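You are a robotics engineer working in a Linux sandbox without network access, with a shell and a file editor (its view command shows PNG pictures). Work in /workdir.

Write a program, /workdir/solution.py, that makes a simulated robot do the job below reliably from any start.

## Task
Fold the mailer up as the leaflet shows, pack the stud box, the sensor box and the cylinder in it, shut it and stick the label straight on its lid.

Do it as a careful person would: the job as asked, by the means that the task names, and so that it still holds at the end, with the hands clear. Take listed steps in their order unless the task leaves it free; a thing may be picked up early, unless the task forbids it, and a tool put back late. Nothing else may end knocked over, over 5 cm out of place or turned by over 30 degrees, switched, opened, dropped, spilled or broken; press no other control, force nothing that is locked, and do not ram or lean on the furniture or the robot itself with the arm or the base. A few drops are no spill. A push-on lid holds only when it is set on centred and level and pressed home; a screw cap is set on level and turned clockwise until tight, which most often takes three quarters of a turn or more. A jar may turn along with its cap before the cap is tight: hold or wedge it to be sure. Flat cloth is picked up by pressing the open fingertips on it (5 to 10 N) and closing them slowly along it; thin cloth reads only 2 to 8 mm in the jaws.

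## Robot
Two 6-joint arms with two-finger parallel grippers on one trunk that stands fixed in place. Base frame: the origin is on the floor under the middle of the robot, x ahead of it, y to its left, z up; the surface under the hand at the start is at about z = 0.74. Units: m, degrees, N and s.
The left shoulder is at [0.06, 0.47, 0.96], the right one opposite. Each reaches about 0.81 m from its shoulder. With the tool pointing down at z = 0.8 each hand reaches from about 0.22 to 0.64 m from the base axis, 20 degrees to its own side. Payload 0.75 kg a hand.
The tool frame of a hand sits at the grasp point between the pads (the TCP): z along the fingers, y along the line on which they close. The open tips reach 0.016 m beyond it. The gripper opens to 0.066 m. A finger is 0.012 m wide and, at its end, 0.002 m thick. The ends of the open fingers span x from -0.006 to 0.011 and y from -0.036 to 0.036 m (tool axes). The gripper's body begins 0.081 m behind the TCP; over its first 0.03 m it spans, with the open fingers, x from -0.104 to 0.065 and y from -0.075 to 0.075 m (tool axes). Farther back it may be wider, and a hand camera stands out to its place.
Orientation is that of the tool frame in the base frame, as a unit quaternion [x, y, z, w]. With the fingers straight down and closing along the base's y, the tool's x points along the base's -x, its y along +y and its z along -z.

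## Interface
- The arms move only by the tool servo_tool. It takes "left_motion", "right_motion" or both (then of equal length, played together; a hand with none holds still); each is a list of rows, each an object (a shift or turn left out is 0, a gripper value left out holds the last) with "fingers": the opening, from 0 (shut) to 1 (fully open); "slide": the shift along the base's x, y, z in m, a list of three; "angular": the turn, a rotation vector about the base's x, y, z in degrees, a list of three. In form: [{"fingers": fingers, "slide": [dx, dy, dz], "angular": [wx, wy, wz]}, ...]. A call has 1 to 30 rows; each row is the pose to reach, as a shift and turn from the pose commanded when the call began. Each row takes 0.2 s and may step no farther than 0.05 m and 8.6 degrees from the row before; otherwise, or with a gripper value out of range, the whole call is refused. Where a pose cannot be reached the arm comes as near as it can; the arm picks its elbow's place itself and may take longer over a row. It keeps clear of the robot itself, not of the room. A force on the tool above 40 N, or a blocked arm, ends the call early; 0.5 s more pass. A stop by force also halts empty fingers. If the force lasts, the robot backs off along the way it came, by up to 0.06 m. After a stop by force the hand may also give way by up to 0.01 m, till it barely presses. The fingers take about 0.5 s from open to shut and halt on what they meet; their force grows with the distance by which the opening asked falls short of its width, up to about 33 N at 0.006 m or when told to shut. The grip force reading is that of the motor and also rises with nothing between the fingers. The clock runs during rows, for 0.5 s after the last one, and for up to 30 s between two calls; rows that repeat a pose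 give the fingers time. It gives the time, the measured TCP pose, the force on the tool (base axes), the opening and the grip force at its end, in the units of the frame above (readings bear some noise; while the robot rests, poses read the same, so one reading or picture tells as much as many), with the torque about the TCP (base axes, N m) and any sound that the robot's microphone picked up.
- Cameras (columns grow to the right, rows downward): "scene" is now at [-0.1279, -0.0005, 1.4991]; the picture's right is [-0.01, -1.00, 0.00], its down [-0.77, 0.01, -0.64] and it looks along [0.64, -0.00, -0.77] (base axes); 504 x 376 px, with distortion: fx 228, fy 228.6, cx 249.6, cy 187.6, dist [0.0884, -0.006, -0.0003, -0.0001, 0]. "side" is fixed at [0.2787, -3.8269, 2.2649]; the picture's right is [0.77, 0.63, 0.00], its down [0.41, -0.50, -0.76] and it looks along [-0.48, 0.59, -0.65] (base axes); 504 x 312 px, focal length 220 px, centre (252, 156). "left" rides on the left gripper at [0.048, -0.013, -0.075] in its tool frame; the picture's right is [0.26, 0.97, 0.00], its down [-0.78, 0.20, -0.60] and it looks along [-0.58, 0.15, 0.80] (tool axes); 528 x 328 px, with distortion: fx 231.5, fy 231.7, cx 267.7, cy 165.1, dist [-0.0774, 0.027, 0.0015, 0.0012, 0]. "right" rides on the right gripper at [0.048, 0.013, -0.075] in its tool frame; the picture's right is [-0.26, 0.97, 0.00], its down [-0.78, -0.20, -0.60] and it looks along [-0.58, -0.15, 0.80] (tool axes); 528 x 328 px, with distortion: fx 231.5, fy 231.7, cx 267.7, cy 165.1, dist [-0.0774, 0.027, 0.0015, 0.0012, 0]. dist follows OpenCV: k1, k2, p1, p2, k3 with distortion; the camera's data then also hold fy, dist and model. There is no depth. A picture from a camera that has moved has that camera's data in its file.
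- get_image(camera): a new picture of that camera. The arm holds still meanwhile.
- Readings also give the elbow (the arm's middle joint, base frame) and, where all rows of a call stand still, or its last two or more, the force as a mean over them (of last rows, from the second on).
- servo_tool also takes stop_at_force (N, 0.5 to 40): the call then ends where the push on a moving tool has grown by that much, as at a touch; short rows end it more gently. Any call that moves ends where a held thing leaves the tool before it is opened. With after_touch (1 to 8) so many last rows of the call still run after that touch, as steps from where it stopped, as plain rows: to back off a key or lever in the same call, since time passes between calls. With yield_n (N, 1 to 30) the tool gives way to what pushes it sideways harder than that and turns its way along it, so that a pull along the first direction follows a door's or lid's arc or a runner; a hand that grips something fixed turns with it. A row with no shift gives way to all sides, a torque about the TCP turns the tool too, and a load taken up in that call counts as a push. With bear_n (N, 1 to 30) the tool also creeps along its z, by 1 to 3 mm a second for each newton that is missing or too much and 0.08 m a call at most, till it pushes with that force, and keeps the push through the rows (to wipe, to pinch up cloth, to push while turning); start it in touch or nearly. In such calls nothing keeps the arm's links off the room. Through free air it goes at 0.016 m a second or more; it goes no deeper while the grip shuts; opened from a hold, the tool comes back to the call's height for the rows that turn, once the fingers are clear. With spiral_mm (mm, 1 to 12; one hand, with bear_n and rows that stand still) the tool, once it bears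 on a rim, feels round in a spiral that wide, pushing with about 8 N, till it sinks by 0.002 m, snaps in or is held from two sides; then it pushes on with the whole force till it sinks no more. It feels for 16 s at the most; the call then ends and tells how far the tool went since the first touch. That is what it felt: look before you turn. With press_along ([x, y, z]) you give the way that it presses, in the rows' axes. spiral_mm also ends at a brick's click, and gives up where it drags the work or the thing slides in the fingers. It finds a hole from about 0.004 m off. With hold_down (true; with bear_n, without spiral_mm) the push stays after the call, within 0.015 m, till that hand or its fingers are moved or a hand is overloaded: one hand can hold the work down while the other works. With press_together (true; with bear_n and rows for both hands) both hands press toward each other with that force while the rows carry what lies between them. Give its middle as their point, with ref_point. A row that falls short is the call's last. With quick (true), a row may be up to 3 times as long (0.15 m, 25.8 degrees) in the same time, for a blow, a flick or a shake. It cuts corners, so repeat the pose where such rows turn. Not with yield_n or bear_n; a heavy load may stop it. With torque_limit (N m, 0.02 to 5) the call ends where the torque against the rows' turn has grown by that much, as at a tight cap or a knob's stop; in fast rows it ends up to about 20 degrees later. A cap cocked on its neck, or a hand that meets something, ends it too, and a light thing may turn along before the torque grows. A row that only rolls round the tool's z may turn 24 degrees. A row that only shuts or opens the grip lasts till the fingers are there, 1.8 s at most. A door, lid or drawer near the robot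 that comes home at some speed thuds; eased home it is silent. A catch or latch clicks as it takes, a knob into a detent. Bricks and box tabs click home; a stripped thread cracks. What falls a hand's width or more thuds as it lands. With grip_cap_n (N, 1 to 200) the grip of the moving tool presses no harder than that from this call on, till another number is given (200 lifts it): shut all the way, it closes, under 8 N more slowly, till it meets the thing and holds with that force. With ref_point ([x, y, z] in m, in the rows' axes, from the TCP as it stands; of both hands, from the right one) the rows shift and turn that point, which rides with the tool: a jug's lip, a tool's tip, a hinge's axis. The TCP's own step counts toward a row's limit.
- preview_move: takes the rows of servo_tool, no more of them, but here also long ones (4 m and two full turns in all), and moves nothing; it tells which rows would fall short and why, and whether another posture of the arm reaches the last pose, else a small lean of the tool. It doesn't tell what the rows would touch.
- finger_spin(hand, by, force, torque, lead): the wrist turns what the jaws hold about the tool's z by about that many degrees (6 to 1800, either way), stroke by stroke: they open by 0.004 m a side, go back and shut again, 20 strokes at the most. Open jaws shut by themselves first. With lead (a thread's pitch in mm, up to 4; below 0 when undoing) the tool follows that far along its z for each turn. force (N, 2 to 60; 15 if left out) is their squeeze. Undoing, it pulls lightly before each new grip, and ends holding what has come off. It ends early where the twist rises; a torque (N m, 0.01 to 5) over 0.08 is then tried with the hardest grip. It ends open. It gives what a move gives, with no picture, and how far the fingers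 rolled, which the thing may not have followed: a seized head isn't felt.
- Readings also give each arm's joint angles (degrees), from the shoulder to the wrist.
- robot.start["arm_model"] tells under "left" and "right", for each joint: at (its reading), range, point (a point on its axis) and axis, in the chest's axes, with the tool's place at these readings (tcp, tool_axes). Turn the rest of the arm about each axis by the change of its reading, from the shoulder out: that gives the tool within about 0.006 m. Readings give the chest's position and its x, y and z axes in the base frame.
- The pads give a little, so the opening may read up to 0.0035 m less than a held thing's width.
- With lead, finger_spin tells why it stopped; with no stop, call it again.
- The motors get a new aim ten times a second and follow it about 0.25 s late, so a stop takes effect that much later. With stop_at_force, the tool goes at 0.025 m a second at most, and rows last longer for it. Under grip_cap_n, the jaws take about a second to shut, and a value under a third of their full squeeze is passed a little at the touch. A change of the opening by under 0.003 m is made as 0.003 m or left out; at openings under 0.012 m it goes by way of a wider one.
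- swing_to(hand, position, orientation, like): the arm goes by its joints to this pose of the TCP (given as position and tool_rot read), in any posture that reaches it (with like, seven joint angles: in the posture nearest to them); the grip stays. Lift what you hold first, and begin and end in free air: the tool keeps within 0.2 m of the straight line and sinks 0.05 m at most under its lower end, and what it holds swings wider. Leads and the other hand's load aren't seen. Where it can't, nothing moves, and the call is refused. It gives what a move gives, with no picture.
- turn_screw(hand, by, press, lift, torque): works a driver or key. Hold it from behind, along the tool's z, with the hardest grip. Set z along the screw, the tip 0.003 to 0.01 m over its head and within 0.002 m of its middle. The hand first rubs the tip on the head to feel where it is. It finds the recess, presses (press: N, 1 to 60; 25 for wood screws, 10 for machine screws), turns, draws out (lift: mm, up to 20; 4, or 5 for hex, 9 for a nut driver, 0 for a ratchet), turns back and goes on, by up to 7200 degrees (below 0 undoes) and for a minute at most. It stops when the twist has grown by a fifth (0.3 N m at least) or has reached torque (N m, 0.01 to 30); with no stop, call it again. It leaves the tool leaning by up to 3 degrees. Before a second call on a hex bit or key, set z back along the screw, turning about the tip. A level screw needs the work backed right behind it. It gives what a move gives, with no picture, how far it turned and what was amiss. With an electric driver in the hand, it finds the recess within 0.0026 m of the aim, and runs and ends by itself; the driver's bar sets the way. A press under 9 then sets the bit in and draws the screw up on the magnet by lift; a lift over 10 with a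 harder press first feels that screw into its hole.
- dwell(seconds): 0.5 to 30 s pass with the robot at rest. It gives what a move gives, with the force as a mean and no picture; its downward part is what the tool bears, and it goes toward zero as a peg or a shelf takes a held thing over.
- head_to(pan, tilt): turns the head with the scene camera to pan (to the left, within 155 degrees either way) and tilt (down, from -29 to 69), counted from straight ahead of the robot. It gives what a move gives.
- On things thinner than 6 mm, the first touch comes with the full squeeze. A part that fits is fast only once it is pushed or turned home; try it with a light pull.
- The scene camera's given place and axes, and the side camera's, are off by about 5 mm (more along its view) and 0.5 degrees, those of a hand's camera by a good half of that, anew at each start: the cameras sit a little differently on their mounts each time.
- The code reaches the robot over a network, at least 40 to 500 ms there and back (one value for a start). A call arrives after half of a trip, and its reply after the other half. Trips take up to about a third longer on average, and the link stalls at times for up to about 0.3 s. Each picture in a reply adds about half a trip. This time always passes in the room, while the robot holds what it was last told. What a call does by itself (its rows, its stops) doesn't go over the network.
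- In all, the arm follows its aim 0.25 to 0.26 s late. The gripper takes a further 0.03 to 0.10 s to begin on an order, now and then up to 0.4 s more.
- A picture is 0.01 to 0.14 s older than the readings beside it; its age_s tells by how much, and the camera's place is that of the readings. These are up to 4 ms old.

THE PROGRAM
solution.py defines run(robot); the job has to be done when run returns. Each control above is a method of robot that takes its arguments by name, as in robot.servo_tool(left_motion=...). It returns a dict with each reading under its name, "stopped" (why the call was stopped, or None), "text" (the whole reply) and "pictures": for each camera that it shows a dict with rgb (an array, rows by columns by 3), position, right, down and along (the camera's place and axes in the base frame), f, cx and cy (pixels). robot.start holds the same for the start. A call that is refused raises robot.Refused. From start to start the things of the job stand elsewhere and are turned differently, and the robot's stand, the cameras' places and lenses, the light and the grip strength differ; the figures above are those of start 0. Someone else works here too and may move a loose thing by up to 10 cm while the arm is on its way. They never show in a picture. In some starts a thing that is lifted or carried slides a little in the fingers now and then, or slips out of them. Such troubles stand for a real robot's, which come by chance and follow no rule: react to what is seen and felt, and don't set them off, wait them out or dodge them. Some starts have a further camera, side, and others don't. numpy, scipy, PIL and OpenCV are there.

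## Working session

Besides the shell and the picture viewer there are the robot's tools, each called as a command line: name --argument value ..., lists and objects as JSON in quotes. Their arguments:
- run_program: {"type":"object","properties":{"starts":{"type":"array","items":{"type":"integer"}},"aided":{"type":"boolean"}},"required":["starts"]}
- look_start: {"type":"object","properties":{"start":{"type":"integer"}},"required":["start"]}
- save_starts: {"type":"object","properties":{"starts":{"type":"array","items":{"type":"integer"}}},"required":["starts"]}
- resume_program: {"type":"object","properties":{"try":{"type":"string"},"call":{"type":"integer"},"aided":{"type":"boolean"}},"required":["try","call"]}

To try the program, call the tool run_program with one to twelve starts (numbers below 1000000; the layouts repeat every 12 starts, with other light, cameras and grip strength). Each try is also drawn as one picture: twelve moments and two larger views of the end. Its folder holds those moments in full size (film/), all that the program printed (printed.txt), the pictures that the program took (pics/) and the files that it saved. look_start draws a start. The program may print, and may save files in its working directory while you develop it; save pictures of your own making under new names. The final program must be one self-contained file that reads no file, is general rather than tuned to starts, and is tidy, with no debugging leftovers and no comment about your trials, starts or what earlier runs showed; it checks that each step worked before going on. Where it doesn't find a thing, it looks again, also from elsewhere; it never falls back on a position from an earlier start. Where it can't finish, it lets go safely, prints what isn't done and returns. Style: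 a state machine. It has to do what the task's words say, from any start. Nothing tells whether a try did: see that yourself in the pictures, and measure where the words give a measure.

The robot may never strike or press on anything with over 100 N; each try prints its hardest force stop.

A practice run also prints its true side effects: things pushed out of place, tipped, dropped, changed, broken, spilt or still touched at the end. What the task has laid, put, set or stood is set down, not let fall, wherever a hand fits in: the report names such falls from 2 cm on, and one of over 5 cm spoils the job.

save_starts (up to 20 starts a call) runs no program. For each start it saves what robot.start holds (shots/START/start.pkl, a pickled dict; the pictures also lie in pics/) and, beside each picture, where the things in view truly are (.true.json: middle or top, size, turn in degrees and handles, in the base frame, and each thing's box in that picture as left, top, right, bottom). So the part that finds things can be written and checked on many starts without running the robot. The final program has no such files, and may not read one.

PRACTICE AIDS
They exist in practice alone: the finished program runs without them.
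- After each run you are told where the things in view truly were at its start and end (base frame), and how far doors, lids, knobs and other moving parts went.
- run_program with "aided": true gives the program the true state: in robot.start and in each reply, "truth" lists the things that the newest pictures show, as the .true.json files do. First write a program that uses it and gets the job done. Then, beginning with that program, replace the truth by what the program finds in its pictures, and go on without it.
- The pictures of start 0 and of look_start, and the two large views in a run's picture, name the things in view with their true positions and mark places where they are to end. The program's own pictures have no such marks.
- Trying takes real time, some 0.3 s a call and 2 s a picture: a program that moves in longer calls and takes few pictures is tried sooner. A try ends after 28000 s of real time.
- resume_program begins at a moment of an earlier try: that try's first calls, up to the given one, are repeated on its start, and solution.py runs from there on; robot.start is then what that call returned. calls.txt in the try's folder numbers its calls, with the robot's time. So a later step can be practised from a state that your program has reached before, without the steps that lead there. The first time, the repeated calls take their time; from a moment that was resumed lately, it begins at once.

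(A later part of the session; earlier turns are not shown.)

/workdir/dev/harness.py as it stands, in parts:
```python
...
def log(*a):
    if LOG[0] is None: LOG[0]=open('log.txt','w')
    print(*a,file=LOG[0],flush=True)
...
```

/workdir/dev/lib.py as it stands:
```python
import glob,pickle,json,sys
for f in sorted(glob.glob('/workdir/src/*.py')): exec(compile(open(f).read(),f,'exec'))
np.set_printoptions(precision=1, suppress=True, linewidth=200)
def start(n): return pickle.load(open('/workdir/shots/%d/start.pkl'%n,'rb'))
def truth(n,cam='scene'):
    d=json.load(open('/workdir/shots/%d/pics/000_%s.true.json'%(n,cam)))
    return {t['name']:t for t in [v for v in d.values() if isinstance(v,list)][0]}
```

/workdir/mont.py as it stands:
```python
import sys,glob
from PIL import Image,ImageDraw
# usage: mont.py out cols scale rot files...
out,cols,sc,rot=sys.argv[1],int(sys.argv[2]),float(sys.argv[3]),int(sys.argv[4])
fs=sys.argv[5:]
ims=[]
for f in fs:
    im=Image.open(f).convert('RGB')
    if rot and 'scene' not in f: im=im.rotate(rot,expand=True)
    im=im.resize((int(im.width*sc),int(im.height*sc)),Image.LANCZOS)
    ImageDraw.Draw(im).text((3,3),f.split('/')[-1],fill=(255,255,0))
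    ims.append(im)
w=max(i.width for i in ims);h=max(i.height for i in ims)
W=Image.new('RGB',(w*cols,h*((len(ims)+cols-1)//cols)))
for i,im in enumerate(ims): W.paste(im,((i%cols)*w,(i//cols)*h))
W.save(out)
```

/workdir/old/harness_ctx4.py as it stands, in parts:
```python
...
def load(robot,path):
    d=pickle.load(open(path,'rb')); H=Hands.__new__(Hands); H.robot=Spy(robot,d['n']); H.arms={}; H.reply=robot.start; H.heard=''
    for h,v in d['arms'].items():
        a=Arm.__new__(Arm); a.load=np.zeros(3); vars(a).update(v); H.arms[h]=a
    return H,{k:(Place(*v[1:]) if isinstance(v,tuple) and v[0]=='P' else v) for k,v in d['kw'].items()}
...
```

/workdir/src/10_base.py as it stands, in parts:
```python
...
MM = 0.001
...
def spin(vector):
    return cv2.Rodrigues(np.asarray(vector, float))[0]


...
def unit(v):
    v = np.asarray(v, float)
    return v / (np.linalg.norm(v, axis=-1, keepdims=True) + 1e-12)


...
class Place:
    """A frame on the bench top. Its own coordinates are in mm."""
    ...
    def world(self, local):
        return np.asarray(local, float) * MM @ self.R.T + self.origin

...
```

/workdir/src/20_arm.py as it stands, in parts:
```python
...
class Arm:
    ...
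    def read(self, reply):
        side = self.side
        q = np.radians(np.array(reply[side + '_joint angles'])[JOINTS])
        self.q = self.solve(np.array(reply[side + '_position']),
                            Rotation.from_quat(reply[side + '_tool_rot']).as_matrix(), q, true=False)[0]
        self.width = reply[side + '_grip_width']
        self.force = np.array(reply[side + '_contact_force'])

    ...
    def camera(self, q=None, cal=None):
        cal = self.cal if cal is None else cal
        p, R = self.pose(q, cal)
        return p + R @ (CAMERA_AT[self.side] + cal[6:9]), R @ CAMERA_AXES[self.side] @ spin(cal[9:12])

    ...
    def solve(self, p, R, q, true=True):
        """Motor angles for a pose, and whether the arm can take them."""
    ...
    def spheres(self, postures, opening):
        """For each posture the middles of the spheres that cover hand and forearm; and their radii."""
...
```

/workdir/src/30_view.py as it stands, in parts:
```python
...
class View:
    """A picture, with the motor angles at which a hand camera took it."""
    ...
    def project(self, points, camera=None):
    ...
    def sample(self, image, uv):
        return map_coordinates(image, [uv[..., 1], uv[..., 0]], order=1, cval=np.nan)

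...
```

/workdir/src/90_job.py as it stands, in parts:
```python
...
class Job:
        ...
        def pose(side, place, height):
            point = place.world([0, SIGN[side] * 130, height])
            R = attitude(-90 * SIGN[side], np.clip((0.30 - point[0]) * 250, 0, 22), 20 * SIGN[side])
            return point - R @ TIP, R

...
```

View /workdir/pics/a.png

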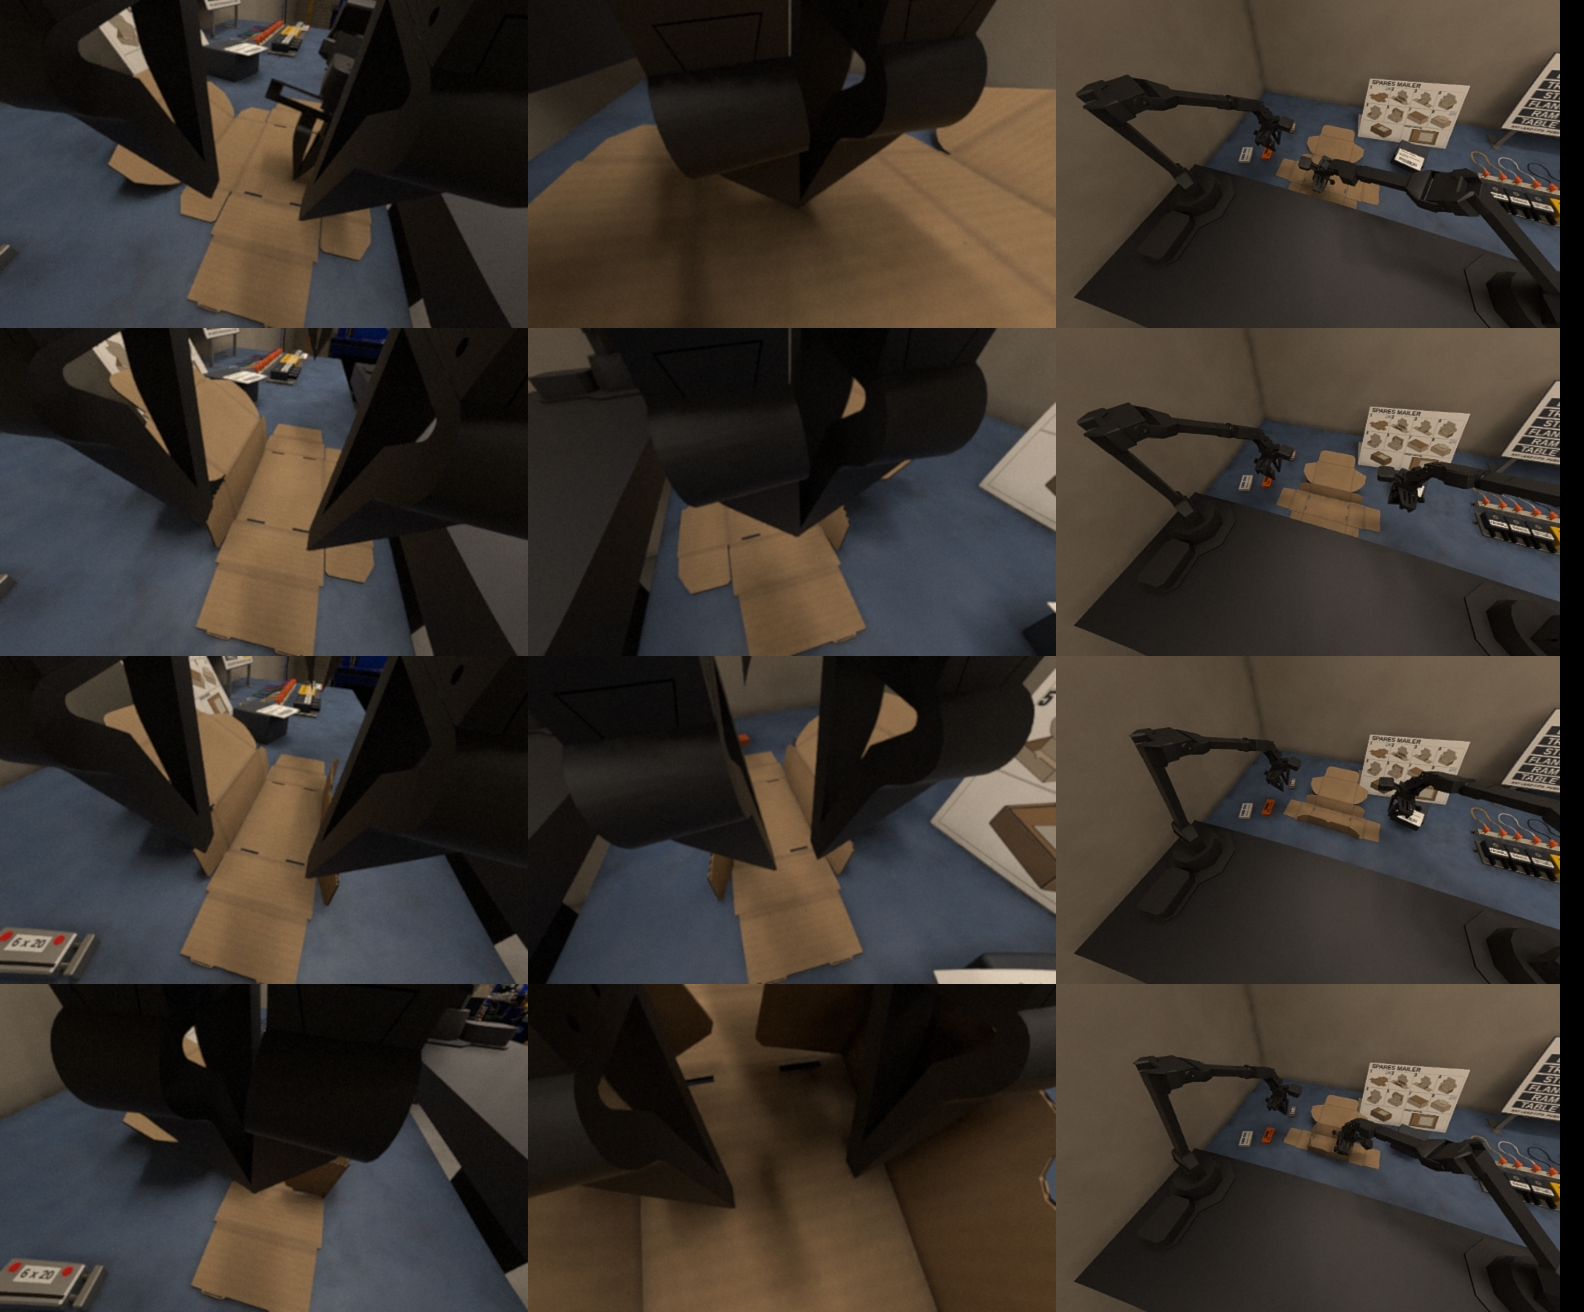

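View /workdir/pics/b.png

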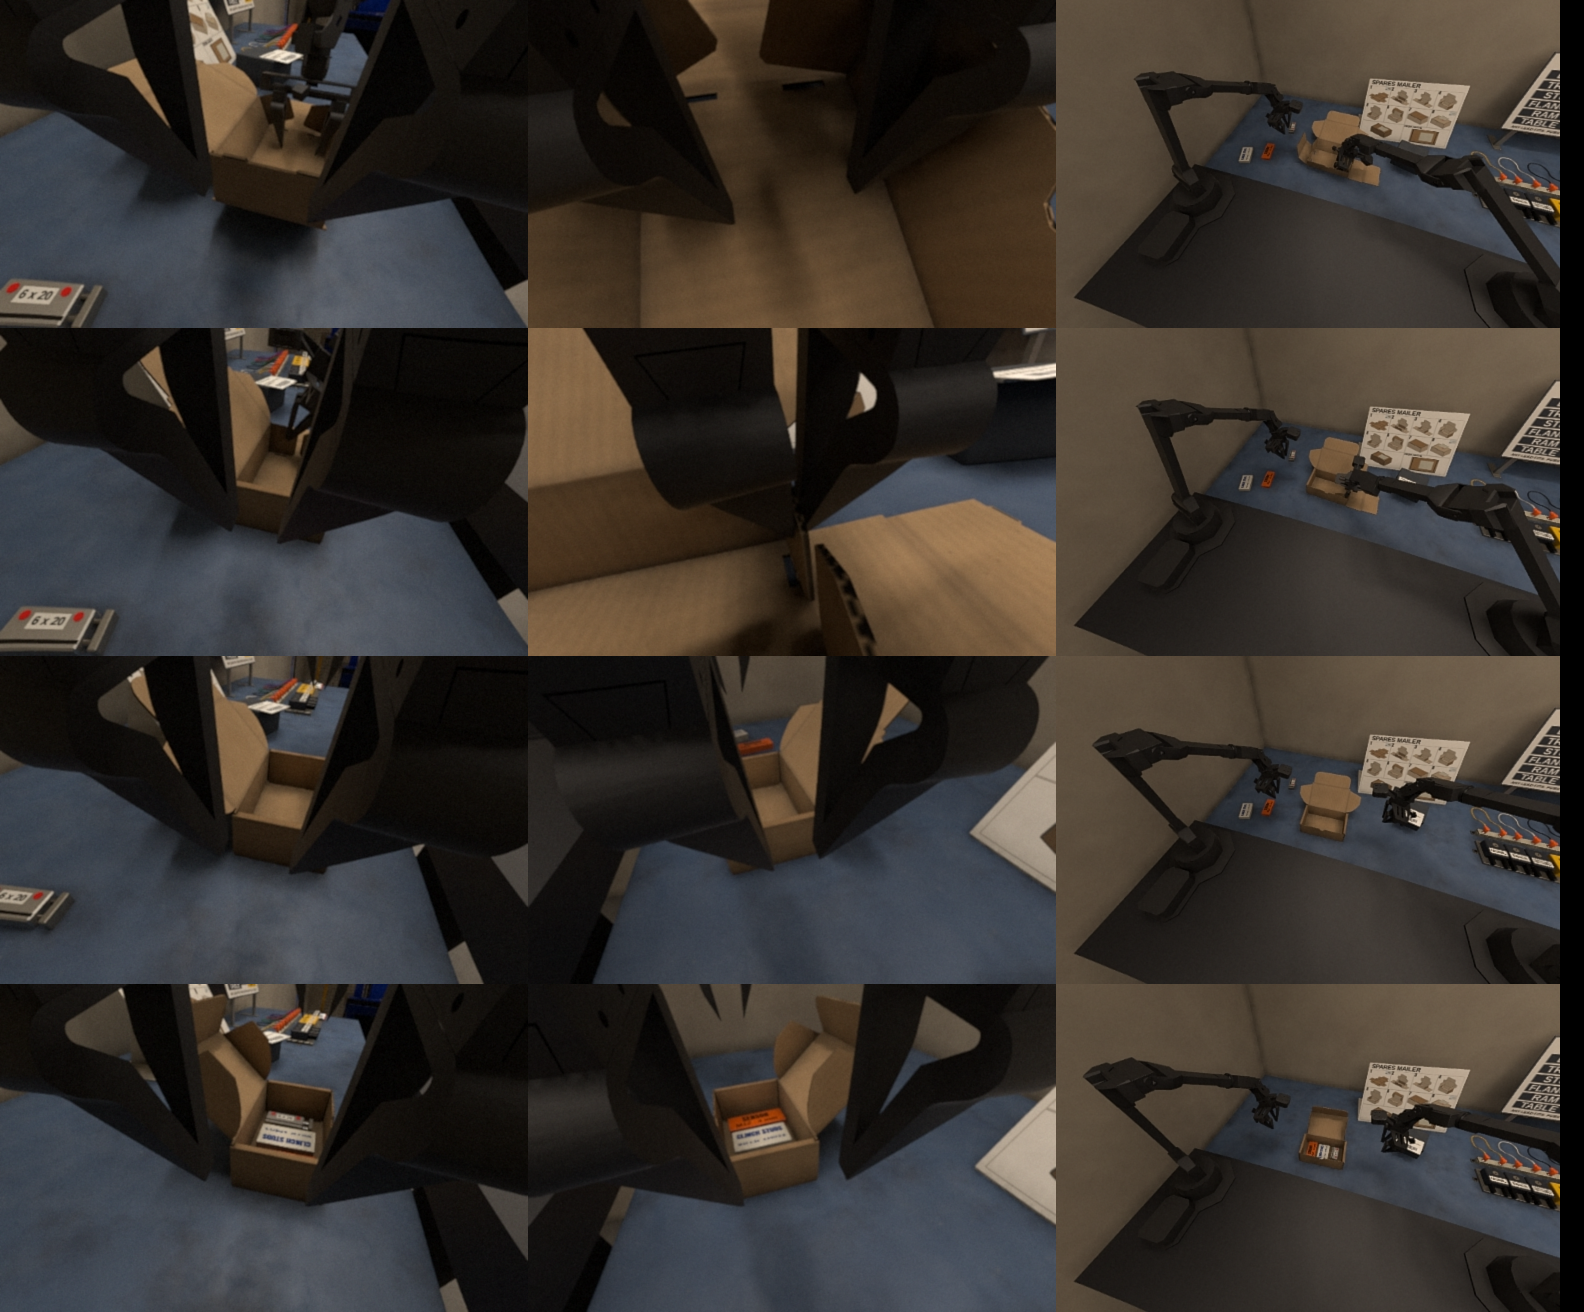

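```bash
cd /workdir; for r in runs/07[0-7]* runs/084*; do echo "## $r $(grep -h '^cal' $r/log.txt | cut -c1-150)"; grep -h 'pin.press\|drag.press' $r/log.txt | sed 's/m([^)]*) *//; s/[A-Za-z]*=[-0-9]* //g' | awk '{o=""; for(i=4;i<=NF;i++){ if (match($i,/^[lr]\([-0-9]+,[-0-9]+,[-0-9]+\)/)) {split(substr($i,3,RLENGTH-3),a,","); match($i,/f\([^)]*\)/); split(substr($i,RSTART+2,RLENGTH-3),f,","); o=o substr($i,1,1) a[3] "/" f[3] " "}}; printf "%s| ",o}'; echo; done 2>/dev/null | grep -v '^$' | head -60
```

```text
## runs/070_start0 cal (0.3330, 0.0618, -18.3) ([(0.3281, 0.0630, -18.3)], {'left': 5, 'right': 5}, np.float64(3.2773431539716205)) (0.3290, 0.0590, -18.0)
## runs/070_start11 cal (0.3077, 0.0434, 0.6) ([(0.3071, 0.0437, 1.2)], {'left': 5, 'right': 5}, np.float64(2.5457413706592456)) (0.3070, 0.0450, 2.0)
l5/7 r4/12 | r6/12 | l5/10 r5/8 | r6/13 | 
## runs/070_start4 cal (0.2971, 0.1443, 30.5) ([(0.2962, 0.1459, 30.3)], {'left': 5, 'right': 5}, np.float64(4.720162297495049)) (0.2930, 0.1460, 31.0)
l4/14 r3/10 | l5/12 r4/6 | r2/9 | l5/13 r3/8 | r5/16 | 
## runs/070_start8 cal (0.3216, 0.0690, 45.4) ([(0.3215, 0.0764, 45.4)], {'left': 5, 'right': 5}, np.float64(4.199113077194387)) (0.3220, 0.0770, 45.0)
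l4/7 r7/11 | l4/9 r6/9 | l4/9 r6/14 | r7/11 | l4/7 r5/12 | r8/18 | 
## runs/071_start0 cal (0.3332, 0.0618, -18.3) ([(0.3281, 0.0631, -18.3)], {'left': 5, 'right': 5}, np.float64(2.8241072081476597)) (0.3290, 0.0590, -18.0)
l4/9 r5/10 | r6/17 | l4/13 r5/12 | r8/18 | 
## runs/071_start11 cal (0.3077, 0.0434, 0.6) ([(0.3074, 0.0436, 1.6)], {'left': 5, 'right': 5}, np.float64(2.0717540441443183)) (0.3070, 0.0450, 2.0)
l5/6 r5/8 | r7/14 | l5/16 r5/9 | r6/12 | 
## runs/071_start4 cal (0.2971, 0.1442, 30.5) ([(0.2963, 0.1465, 30.2)], {'left': 5, 'right': 5}, np.float64(4.740964728176861)) (0.2930, 0.1460, 31.0)
l4/14 r4/9 | r3/8 | 
## runs/071_start8 cal (0.3216, 0.0690, 45.4) ([(0.3218, 0.0770, 45.5)], {'left': 5, 'right': 5}, np.float64(2.980581365743027)) (0.3220, 0.0770, 45.0)
l5/6 r6/11 | r7/14 | l4/10 r5/17 | r8/14 | 
## runs/072_start8 
r7/24 | 
## runs/073_start2 cal (0.2837, 0.0020, -4.7) ([(0.2890, 0.0065, -5.1)], {'left': 5, 'right': 5}, np.float64(1.7373780126527296)) (0.2910, 0.0090, -5.0)
## runs/073_start4 cal (0.2971, 0.1443, 30.5) ([(0.2960, 0.1462, 30.2)], {'left': 5, 'right': 5}, np.float64(4.739772811207026)) (0.2930, 0.1460, 31.0)
l4/18 r3/7 | r2/18 | 
## runs/073_start8 cal (0.3216, 0.0691, 45.4) ([(0.3212, 0.0762, 45.4)], {'left': 5, 'right': 5}, np.float64(4.705024597545738)) (0.3220, 0.0770, 45.0)
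l4/10 r7/15 | r7/21 | l4/6 r6/12 | r8/23 | r8/20 | 
## runs/073_start9 cal (0.3395, 0.1189, -15.0) ([(0.3348, 0.1156, -14.9)], {'left': 5, 'right': 5}, np.float64(3.414036645908898)) (0.3400, 0.1130, -15.0)
l5/8 r2/7 | r3/19 | l4/10 r3/5 | l5/8 r2/5 | r3/23 | r3/16 | 
## runs/074_start2 cal (0.2837, 0.0020, -4.7) ([(0.2887, 0.0066, -5.1)], {'left': 5, 'right': 5}, np.float64(1.825958818284293)) (0.2910, 0.0090, -5.0)
l4/12 r5/9 | r7/20 | l4/12 r5/9 | r6/23 | r6/16 | r6/22 | 
## runs/074_start4 cal (0.2971, 0.1442, 30.5) ([(0.2962, 0.1460, 30.2)], {'left': 5, 'right': 5}, np.float64(4.709987703178692)) (0.2930, 0.1460, 31.0)
l4/8 r4/9 | r3/14 | l4/12 r3/8 | r5/22 | r6/16 | r5/20 | 
## runs/074_start8 cal (0.3215, 0.0690, 45.4) ([(0.3216, 0.0766, 45.4)], {'left': 5, 'right': 5}, np.float64(3.754867509960073)) (0.3220, 0.0770, 45.0)
l5/5 r7/8 | l4/6 r6/10 | r7/22 | l4/12 r5/12 | r7/25 | r8/16 | r7/22 | 
## runs/074_start9 cal (0.3395, 0.1189, -15.0) ([(0.3347, 0.1159, -15.0)], {'left': 5, 'right': 5}, np.float64(4.069521171036988)) (0.3400, 0.1130, -15.0)
l5/7 r2/9 | r2/17 | l4/8 r1/7 | l4/12 r1/4 | r2/22 | r2/18 | r2/18 | 
## runs/075_start4 
r5/16 | 
## runs/076_start4 
l5/19 | r3/20 | 
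## runs/077_start4 
r3/16 | 
## runs/084_start0 cal (0.3330, 0.0618, -18.3) ([(0.3281, 0.0629, -18.3)], {'left': 5, 'right': 5}, np.float64(4.164216508487802)) (0.3290, 0.0590, -18.0)
l4/10 r6/8 | r6/18 | l4/7 r5/16 | r8/29 | r8/22 | l4/18 | r6/18 | 
## runs/084_start1 cal (0.3243, 0.0352, 13.2) ([(0.3201, 0.0382, 13.2)], {'left': 5, 'right': 5}, np.float64(3.057417498088093)) (0.3250, 0.0400, 13.0)
l4/10 r4/9 | r5/17 | l5/6 r4/7 | r5/22 | r6/17 | l4/18 | r4/19 | 
## runs/084_start3 cal (0.2941, 0.0240, 8.3) ([(0.2933, 0.0253, 8.3)], {'left': 5, 'right': 5}, np.float64(2.2107598469399257)) (0.2950, 0.0270, 8.0)
l4/10 r5/6 | r7/18 | l4/10 r5/7 | r6/31 | r6/17 | l4/18 | r5/16 | 
## runs/084_start5 cal (0.3589, 0.1438, -25.0) ([(0.3568, 0.1411, -24.9)], {'left': 5, 'right': 5}, np.float64(6.176457736093317)) (0.3570, 0.1310, -25.0)
l3/7 r7/9 | r7/19 | l3/8 r7/8 | r9/26 | r10/22 | l3/17 | r7/21 | 
## runs/084_start6 cal (0.3360, 0.1113, -34.8) ([(0.3536, 0.1113, -34.8)], {'left': 5, 'right': 5}, np.float64(2.900901504503312)) (0.3530, 0.1060, -35.0)
l7/14 r5/15 | l7/10 r4/15 | r7/17 | 
## runs/084_start7 cal (0.3217, 0.0611, -17.5) ([(0.3189, 0.0587, -18.1)], {'left': 5, 'right': 5}, np.float64(3.217219771067625)) (0.3180, 0.0610, -18.0)
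l6/17 r4/8 | r4/16 | l5/12 r4/11 | r6/26 | r7/17 | l5/22 | r4/22 | 
```

```bash
cd /workdir; grep -h 'packed\|left the tool\|held {' runs/07*/log.txt runs/08*/log.txt | cut -c1-170 | sort | uniq | head -40; cat > dev/show2.py <<'E'
import pickle,sys,cv2,numpy as np
# show2.py out cols run:n:view ...
T=[]
for a in sys.argv[3:]:
    run,n,i=a.split(':'); d=pickle.load(open('runs/%s/see_%04d.pkl'%(run,int(n)),'rb')); c,p,_=d['views'][int(i)]
    im=p['rgb'] if c=='scene' else p['rgb'][::-1,::-1]
    t=np.zeros((328,528,3),np.uint8); im=im[:328]; t[:im.shape[0],:im.shape[1]]=im; T.append(t)
c=int(sys.argv[2])
while len(T)%c: T.append(T[0]*0)
cv2.imwrite(sys.argv[1],np.vstack([np.hstack(T[i:i+c]) for i in range(0,len(T),c)])[...,::-1])
E
r=084_start3; python3 dev/show2.py pics/a.png 3 $r:418:0 $r:433:0 $r:449:0 $r:427:0 $r:443:0 $r:461:0 $r:465:0 $r:531:0 $r:538:0 $r:580:0 $r:580:1 $r:580:2
```

```text
   [363] stopped in row 21 (right hand): the held thing left the tool; the commanded pose is now the measured one
   [51] stopped in row 6 (left hand): the held thing left the tool; the commanded pose is now the measured one
   held {'side': 'right', 'heading': 75, 'pitch': 22, 'flip': 1, 'point': array([-28.,  37.,   0.])} [ -9.2  -7.2 108. ] 4.0 35
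   held {'side': 'right', 'heading': 95, 'pitch': 38, 'flip': 1, 'point': array([-28.,  36.,   0.])} [ -7.3   0.4 110. ] 4.0 25
   packed cylinder [  2.1 -55.1  11. ] 1.0 0 True
   packed cylinder [  8.  -57.3  11. ] -1.0 0 True
   packed cylinder [  8.  -59.1   8. ] -15.0 0 True
   packed cylinder [ 11.  -58.2  11. ] 0.0 0 True
   packed sensor box [ 2.9 53.9 11. ] 1.0 0 True
   packed sensor box [ 3.5 51.9  8. ] -2.0 0 True
   packed sensor box [ 5.9 51.9 11. ] -1.0 0 True
   packed sensor box [ 6.8 51.8 11. ] 0.0 0 True
   packed stud box [ 0.9 -3.  12. ] 1.0 0 True
   packed stud box [ 3.9 -5.1 12. ] 0.0 0 True
   packed stud box [ 4.8 -6.2 12. ] 0.0 0 True
   packed stud box [ 4.9 -5.1 12. ] 0.0 0 True
<run_path>.Trouble: a move was cut short (stopped in row 6 (left hand): the held thing left the tool; the commanded pose is now the measured one)
```

View /workdir/pics/a.png

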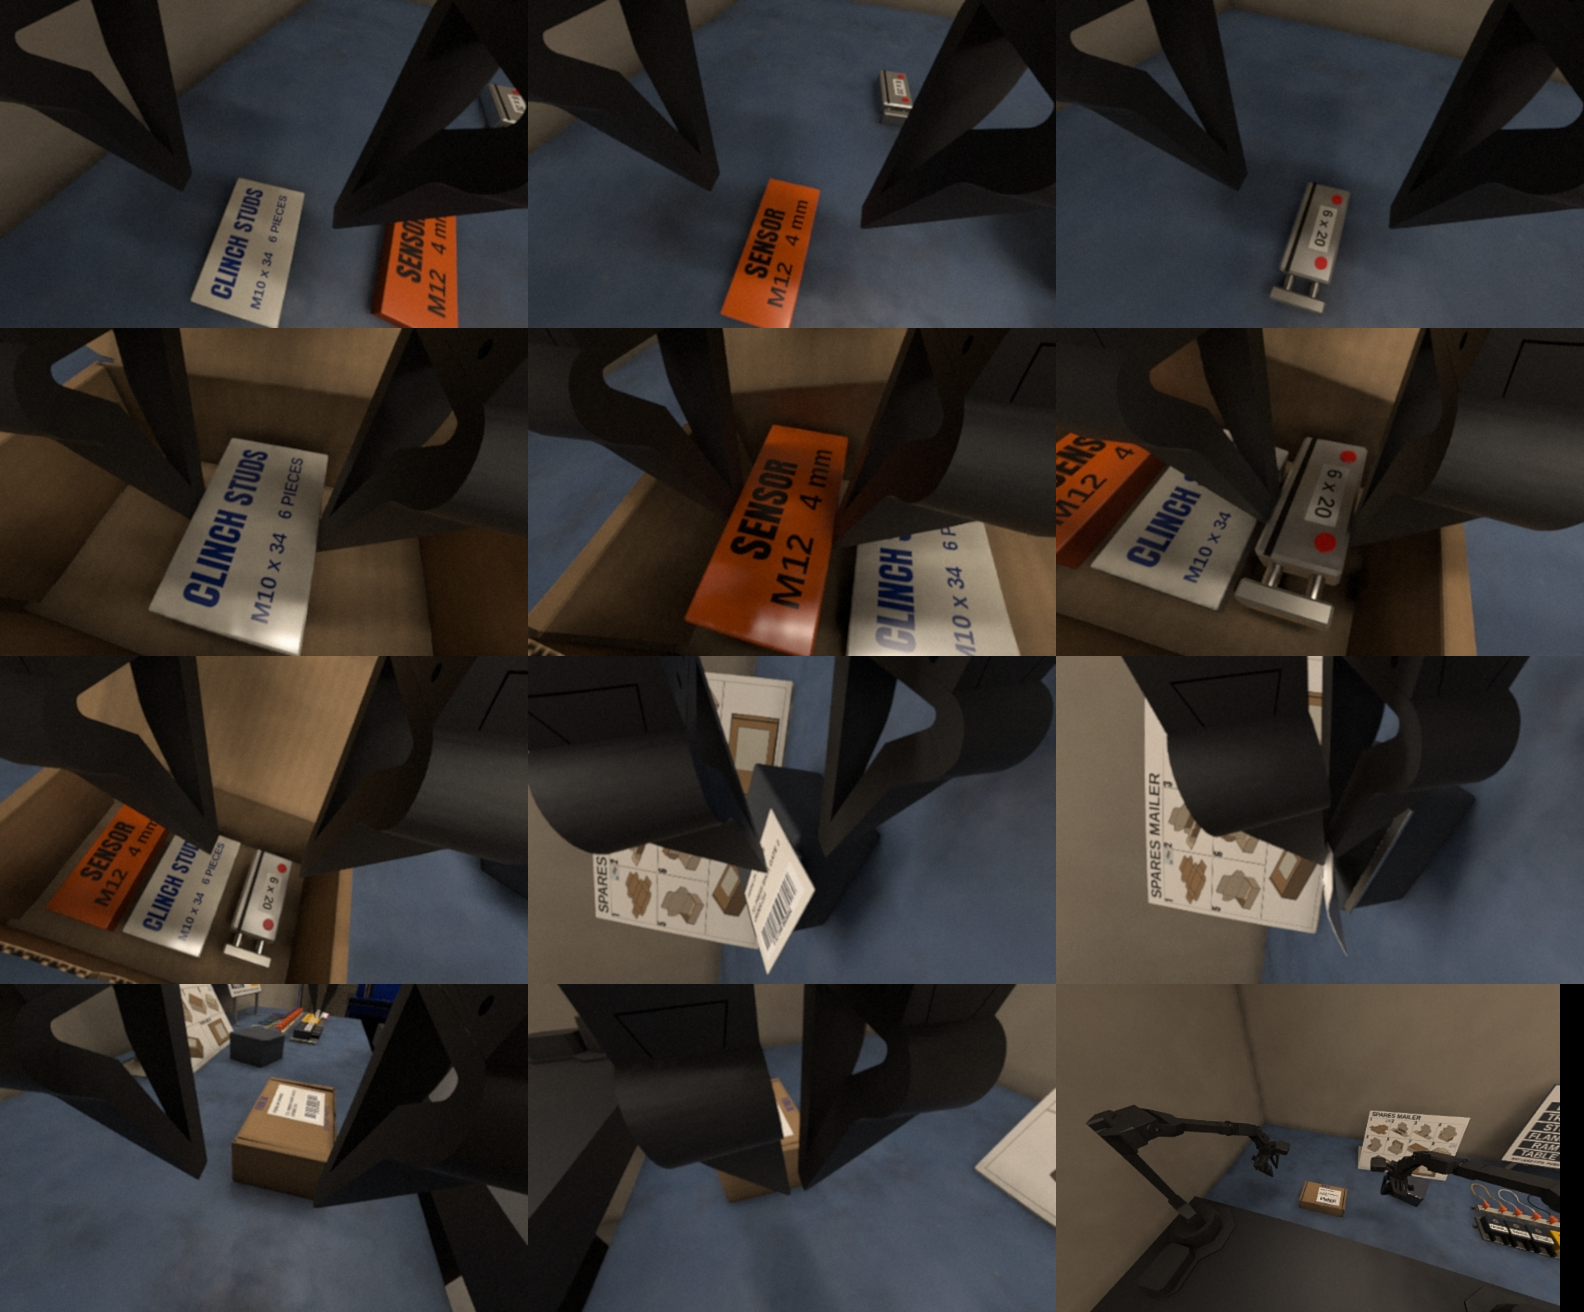

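```bash
cd /workdir; cat > dev/v1.py <<'E'
exec(open('dev/lib.py').read())
np.set_printoptions(precision=2)
for n in range(0,32,2):
    s=start(n); T=truth(n); v=View(s['pictures']['scene']); P=lambda t,d=0:Place(*t['centre'][:2],t['yaw']+d)
    def col(pts):
        uv=v.project(pts); c=np.array([v.sample(v.rgb[...,i],uv) for i in range(3)]).T; c=c[np.isfinite(c).all(1)]; c=c[c.mean(1)>np.percentile(c.mean(1),50)]
        m=np.median(c,0); return '%3.0f %5.2f %5.2f'%(m.mean(),(m[0]-m[2])/(m.sum()+20),(m[0]+m[2]-2*m[1])/(m.sum()+20))
    g=lambda a,b,z:[[x,y,z] for x in np.linspace(-a,a,7) for y in np.linspace(-b,b,7)]
    o=[col(P(T['mailer'],90).world(np.array(g(90,70,3))+[100,0,0])),col(Place(.5,-.42,0).world(g(100,30,0))),col(Place(.7,.64,0).world(np.array(g(100,0,0))+[0,0,200]))]
    for k in ('stud box','sensor box','cylinder','label'):
        o.append(col(P(T[k]).world(g(25,10,75 if k=='label' else 16))) if k in T else '      -        ')
    print('%2d'%n,' | '.join(o))
E
python3 dev/v1.py; python3 - <<'E'
exec(open('/workdir/dev/lib.py').read())
ims=[cv2.resize(np.asarray(start(n)['pictures']['scene']['rgb'],np.uint8)[70:260,110:470],None,fx=1.45,fy=1.45) for n in range(12,24)]
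cv2.imwrite('/workdir/pics/a.png',np.vstack([np.hstack(ims[i:i+3]) for i in range(0,12,3)])[...,::-1])
E
```

```text
 0 101  0.20 -0.00 |  44  0.06 -0.00 |  65  0.10 -0.01 | 124  0.04  0.01 |  73  0.51  0.18 |  96  0.08  0.00 | 201  0.06 -0.01
 2 128  0.20 -0.01 |  97 -0.06  0.02 |  44  0.07 -0.00 | 126  0.05 -0.01 |  76  0.37  0.12 |  97  0.11  0.02 | 235  0.04 -0.01
 4  94  0.17 -0.02 |  50  0.02 -0.00 |  67  0.09 -0.02 | 126  0.03 -0.02 |  52  0.48  0.14 |  88  0.05 -0.01 | 194  0.03 -0.01
 6  97  0.17  0.00 |  60  0.01  0.02 |  70  0.09 -0.00 | 112  0.01  0.01 |  63  0.49  0.16 |  95  0.08  0.03 |  55  0.03  0.01
 8 107  0.18 -0.01 | 101 -0.09  0.02 |  23  0.09 -0.02 | 132  0.04 -0.01 |  61  0.47  0.15 |  87  0.07  0.01 | 234  0.03 -0.02
10 118  0.18 -0.02 |  91 -0.09  0.01 |  75  0.09 -0.03 | 132  0.04 -0.01 |  73  0.43  0.15 |  77  0.07 -0.02 | 219  0.04 -0.01
12 107  0.24 -0.03 |  85 -0.02 -0.03 |  24  0.13 -0.04 | 134  0.10 -0.03 |  74  0.51  0.17 |  92  0.12 -0.03 | 208  0.10 -0.04
14 115  0.19 -0.02 |  97 -0.06  0.01 |  26  0.10 -0.01 | 139  0.05 -0.00 |  77  0.54  0.15 | 111  0.07 -0.00 | 216  0.05 -0.01
16  96  0.20 -0.01 |  46  0.04  0.01 |  62  0.12 -0.01 | 125  0.07 -0.01 |  60  0.54  0.17 |  81  0.09  0.01 | 201  0.06 -0.01
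18 119  0.21 -0.00 |  99 -0.06  0.01 |  36  0.08 -0.00 | 125  0.07 -0.01 |  80  0.52  0.16 | 134  0.08 -0.00 | 239  0.05 -0.03
20  94  0.19 -0.00 |  51  0.05 -0.01 |  71  0.11 -0.01 | 125  0.06 -0.01 |  57  0.50  0.16 |  85  0.08  0.02 | 109  0.05 -0.01
22 104  0.20  0.00 |  80 -0.07  0.02 |  25  0.09  0.01 | 136  0.06  0.00 |  67  0.50  0.18 |  80  0.10  0.01 | 198  0.06 -0.00
24  86  0.19 -0.02 |  69 -0.07  0.00 |  20  0.08 -0.01 | 111  0.05 -0.01 |  57  0.51  0.17 |  80  0.07 -0.01 | 165  0.05 -0.01
26  98  0.21 -0.01 |  75 -0.05  0.01 |  64  0.12 -0.01 | 119  0.07 -0.01 |  64  0.55  0.17 | 101  0.09 -0.00 | 183  0.07 -0.01
28 116  0.18 -0.01 |  96 -0.08  0.01 |  77  0.10 -0.01 | 154  0.04 -0.01 |  68  0.45  0.13 | 124  0.05 -0.01 | 228  0.04 -0.01
30 139  0.16 -0.03 | 113 -0.11  0.01 |  66  0.06 -0.02 | 136  0.04 -0.02 |  84  0.50  0.14 | 141  0.04 -0.01 | 250  0.01 -0.01
```

View /workdir/pics/a.png

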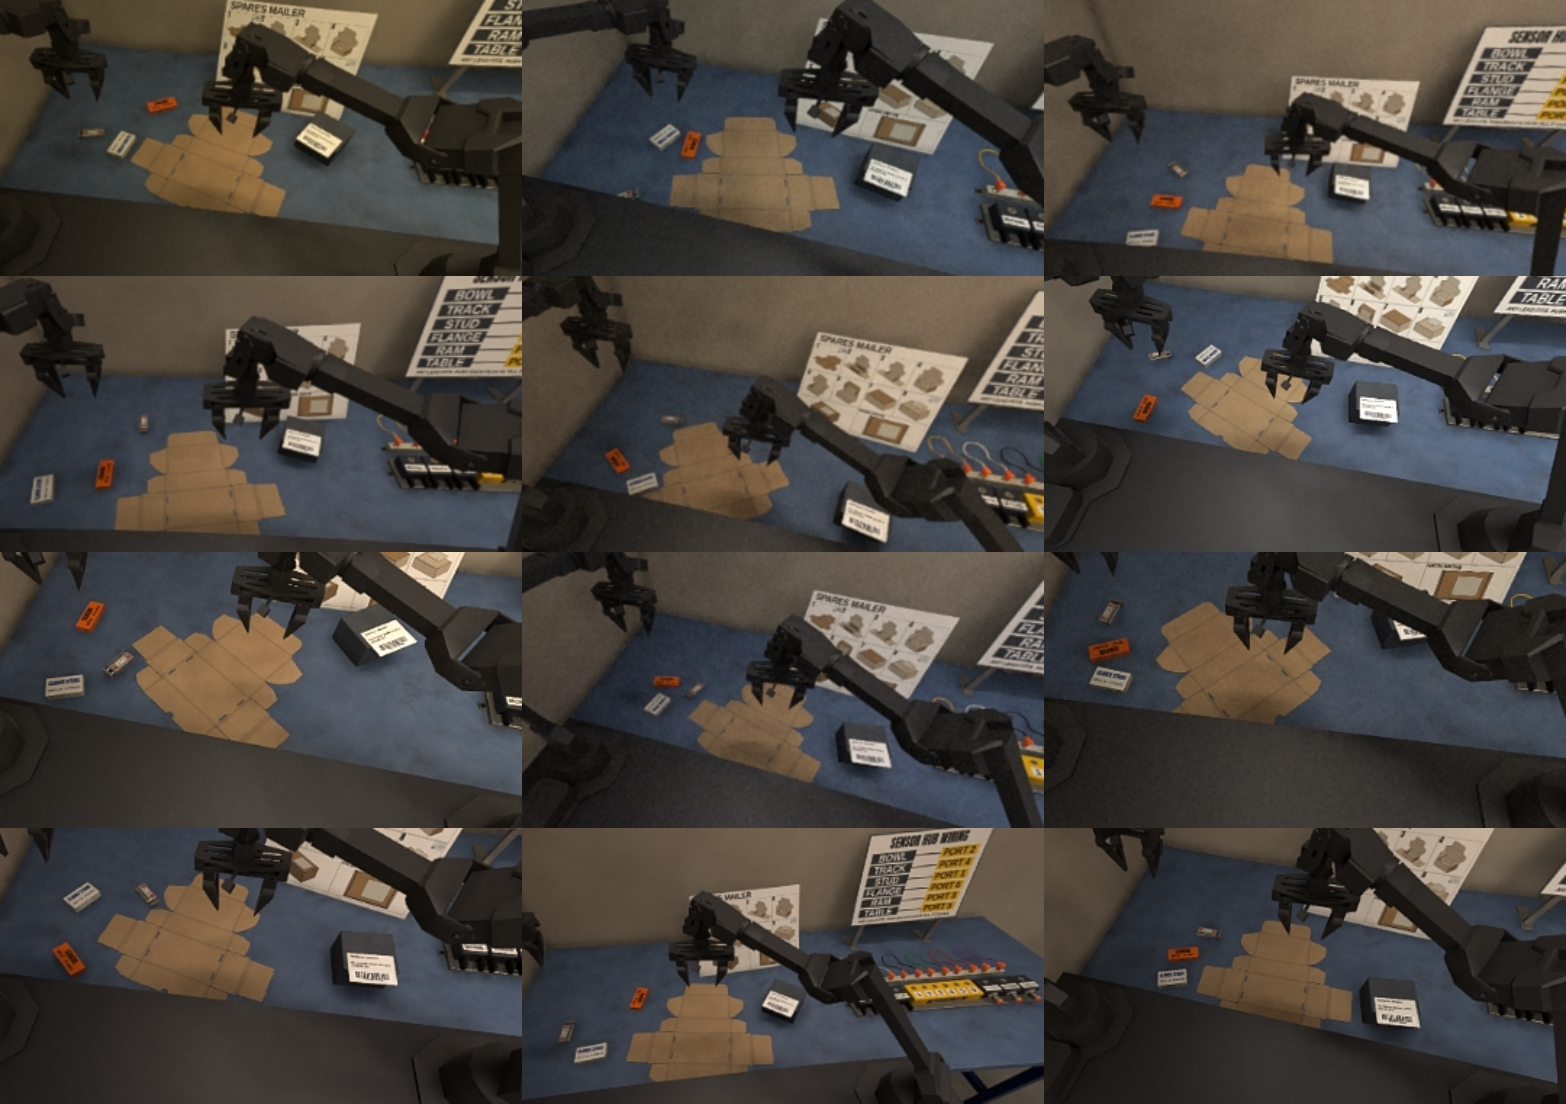

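```bash
cd /workdir; mkdir -p old/src_ctx9 && cp src/*.py old/src_ctx9/; cat > src/30_view.py <<'E'


# ---------------------------------------------------------------- pictures

CARD_COLOUR = np.array([1.32, 1.0, 0.675])    # red, green and blue of the card in a balanced picture
TINTS = {'card': (0.14, 0.40), 'plain': (0.0, 0.13), 'orange': (0.37, 1.0)}


class View:
    """A picture, and where the arms were when it was taken."""

    def __init__(self, picture, arms, name, balance=1.0):
        self.name, self.arm = name, arms.get(name)
        self.lens = (picture['f'], picture.get('fy', picture['f']), picture['cx'], picture['cy'])
        self.dist = np.array(picture.get('dist', np.zeros(5)), float)
        if self.arm:
            self.q, self.camera = self.arm.q.copy(), self.arm.camera()
        else:
            axes = np.array([picture['right'], picture['down'], picture['along']]).T
            self.camera = np.array(picture['position']), Rotation.from_matrix(axes).as_matrix()
        self.rgb = cv2.GaussianBlur(np.asarray(picture['rgb'], np.float32), (0, 0), 0.6) * np.float32(balance)
        self.gray = self.rgb.mean(2)
        self.tint = (self.rgb[..., 0] - self.rgb[..., 2]) / (3 * self.gray + 12)
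        self.clear = self.unhidden(arms)

    def unhidden(self, arms):
        """Marks the pixels whose rays pass clear of both arms and of the robot's deck."""
        (c, R), (fx, fy, cx, cy), size = self.camera, self.lens, self.gray.shape[::-1]
        uv = np.stack(np.meshgrid(np.arange(1.5, size[0], 4), np.arange(1.5, size[1], 4)), -1)
        flat = cv2.undistortPoints(uv.reshape(-1, 1, 2), np.array([[fx, 0, cx], [0, fy, cy], [0, 0, 1]]), self.dist)[:, 0]
        rays = unit(np.c_[flat, np.ones(len(flat))]) @ R.T
        clear = (c[0] + rays[:, 0] * (DECK_EDGE[1] - c[2]) / rays[:, 2] > DECK_EDGE[0]) | bool(self.arm)
        for arm in arms.values():
            if arm is not self.arm:
                (middles,), radii = arm.spheres(arm.q, arm.width)
                along = rays @ (middles - c).T
                clear &= ((along < 0) | (((middles - c) ** 2).sum(1) - along ** 2 > (radii + 4 * MM) ** 2)).all(1)
        mask = cv2.resize(clear.reshape(uv.shape[:2]).astype(np.uint8), size, interpolation=cv2.INTER_NEAREST)
        if self.arm:
            p, axes = self.arm.pose(self.q)
            for sign in (1, -1):
                finger = p + (FINGER_HULL * MM + [0, self.arm.width / 2, 0]) * [1, sign, 1] @ axes.T
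                cv2.fillConvexPoly(mask, cv2.convexHull(np.round(self.project(finger)).astype(np.int32)), 0)
        return cv2.erode(mask, np.ones((5, 5))).astype(np.float32)

    def colour(self, name):
        """From +1 where a pixel has a kind of colour to -1 where it has another; 0 where it is hidden or too dark."""
        if name == 'white':
            return np.clip(np.log((self.gray + 5) / (1.5 * np.median(self.gray[self.clear > 0]) + 5)) / 0.25, -1, 1) * self.clear
        low, high = TINTS[name]
        inside = np.clip(np.minimum(self.tint - low, high - self.tint) / 0.03, -1, 1)
        return inside * np.clip((self.gray - (30 if name == 'plain' else 16) * (self.tint > -0.02)) / 12, 0, 1) * self.clear

    def project(self, points, camera=None):
        c, R = camera or self.camera
        X = (np.asarray(points) - c) @ R
        z = np.maximum(X[..., 2], 1e-3)
        x, y = X[..., 0] / z, X[..., 1] / z
        k1, k2, p1, p2, _ = self.dist
        r2 = np.minimum(x * x + y * y, 4.0)
        g = 1 + k1 * r2 + k2 * r2 * r2
        fx, fy, cx, cy = self.lens
        return np.stack([fx * (x * g + 2 * p1 * x * y + p2 * (r2 + 2 * x * x)) + cx,
                         fy * (y * g + p1 * (r2 + 2 * y * y) + 2 * p2 * x * y) + cy], -1)

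    def sample(self, image, uv):
        """The values of an image at rows of pixels; 0 outside it."""
        uv = np.clip(uv, -9, 9999).astype(np.float32).reshape(-1, uv.shape[-2], 2)
        return cv2.remap(image, uv, None, cv2.INTER_LINEAR)

    def normals(self, points, tangents, outward, camera=None):
        """Pixels of edge points and the edge's normals there, pointing outward."""
        uv = self.project(points, camera)
        t = unit(self.project(points + tangents * MM, camera) - uv)
        n = np.stack([t[:, 1], -t[:, 0]], -1)
        return uv, n * np.sign(((self.project(points + outward * MM, camera) - uv) * n).sum(1))[:, None]


def nudged(camera, change):
    """A camera's pose after a shift and a turn."""
    return camera[0] + change[:3], spin(change[3:]) @ camera[1]


def robust_step(J, r, scale, prior):
    """The step x that best makes J x = r, with outliers beyond scale, and its information matrix."""
    x = np.zeros(J.shape[1])
    for _ in range(6):
        w = 1 / (1 + ((r - J @ x) / scale) ** 2)
        A = J.T @ (J * w[:, None])
        x = np.linalg.solve(A + prior, J.T @ (w * r))
    return x, A
E
python3 - <<'E'
import pickle,cv2,numpy as np,glob
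# mean picture of hand cams by opening: to learn the finger outline
for side,w in (('left',66),('left',0)):
    L=[]
    for f in sorted(glob.glob('/workdir/runs/084_start*/see_*.pkl')):
        if 'start3' not in f: continue
        d=pickle.load(open(f,'rb'))
        for c,p,_ in d['views']:
            if c==side and abs(d['arms'][side][2]*1000-w)<1: L.append(p['rgb'])
    print(side,w,len(L)); cv2.imwrite('/workdir/pics/f_%d.png'%w,np.clip(np.max(L,0)*1.5,0,255).astype(np.uint8)[::-1,::-1,::-1])
E
python3 mont.py pics/a.png 2 1.5 0 pics/f_66.png pics/f_0.png
```

```text
left 66 10
left 0 6
```

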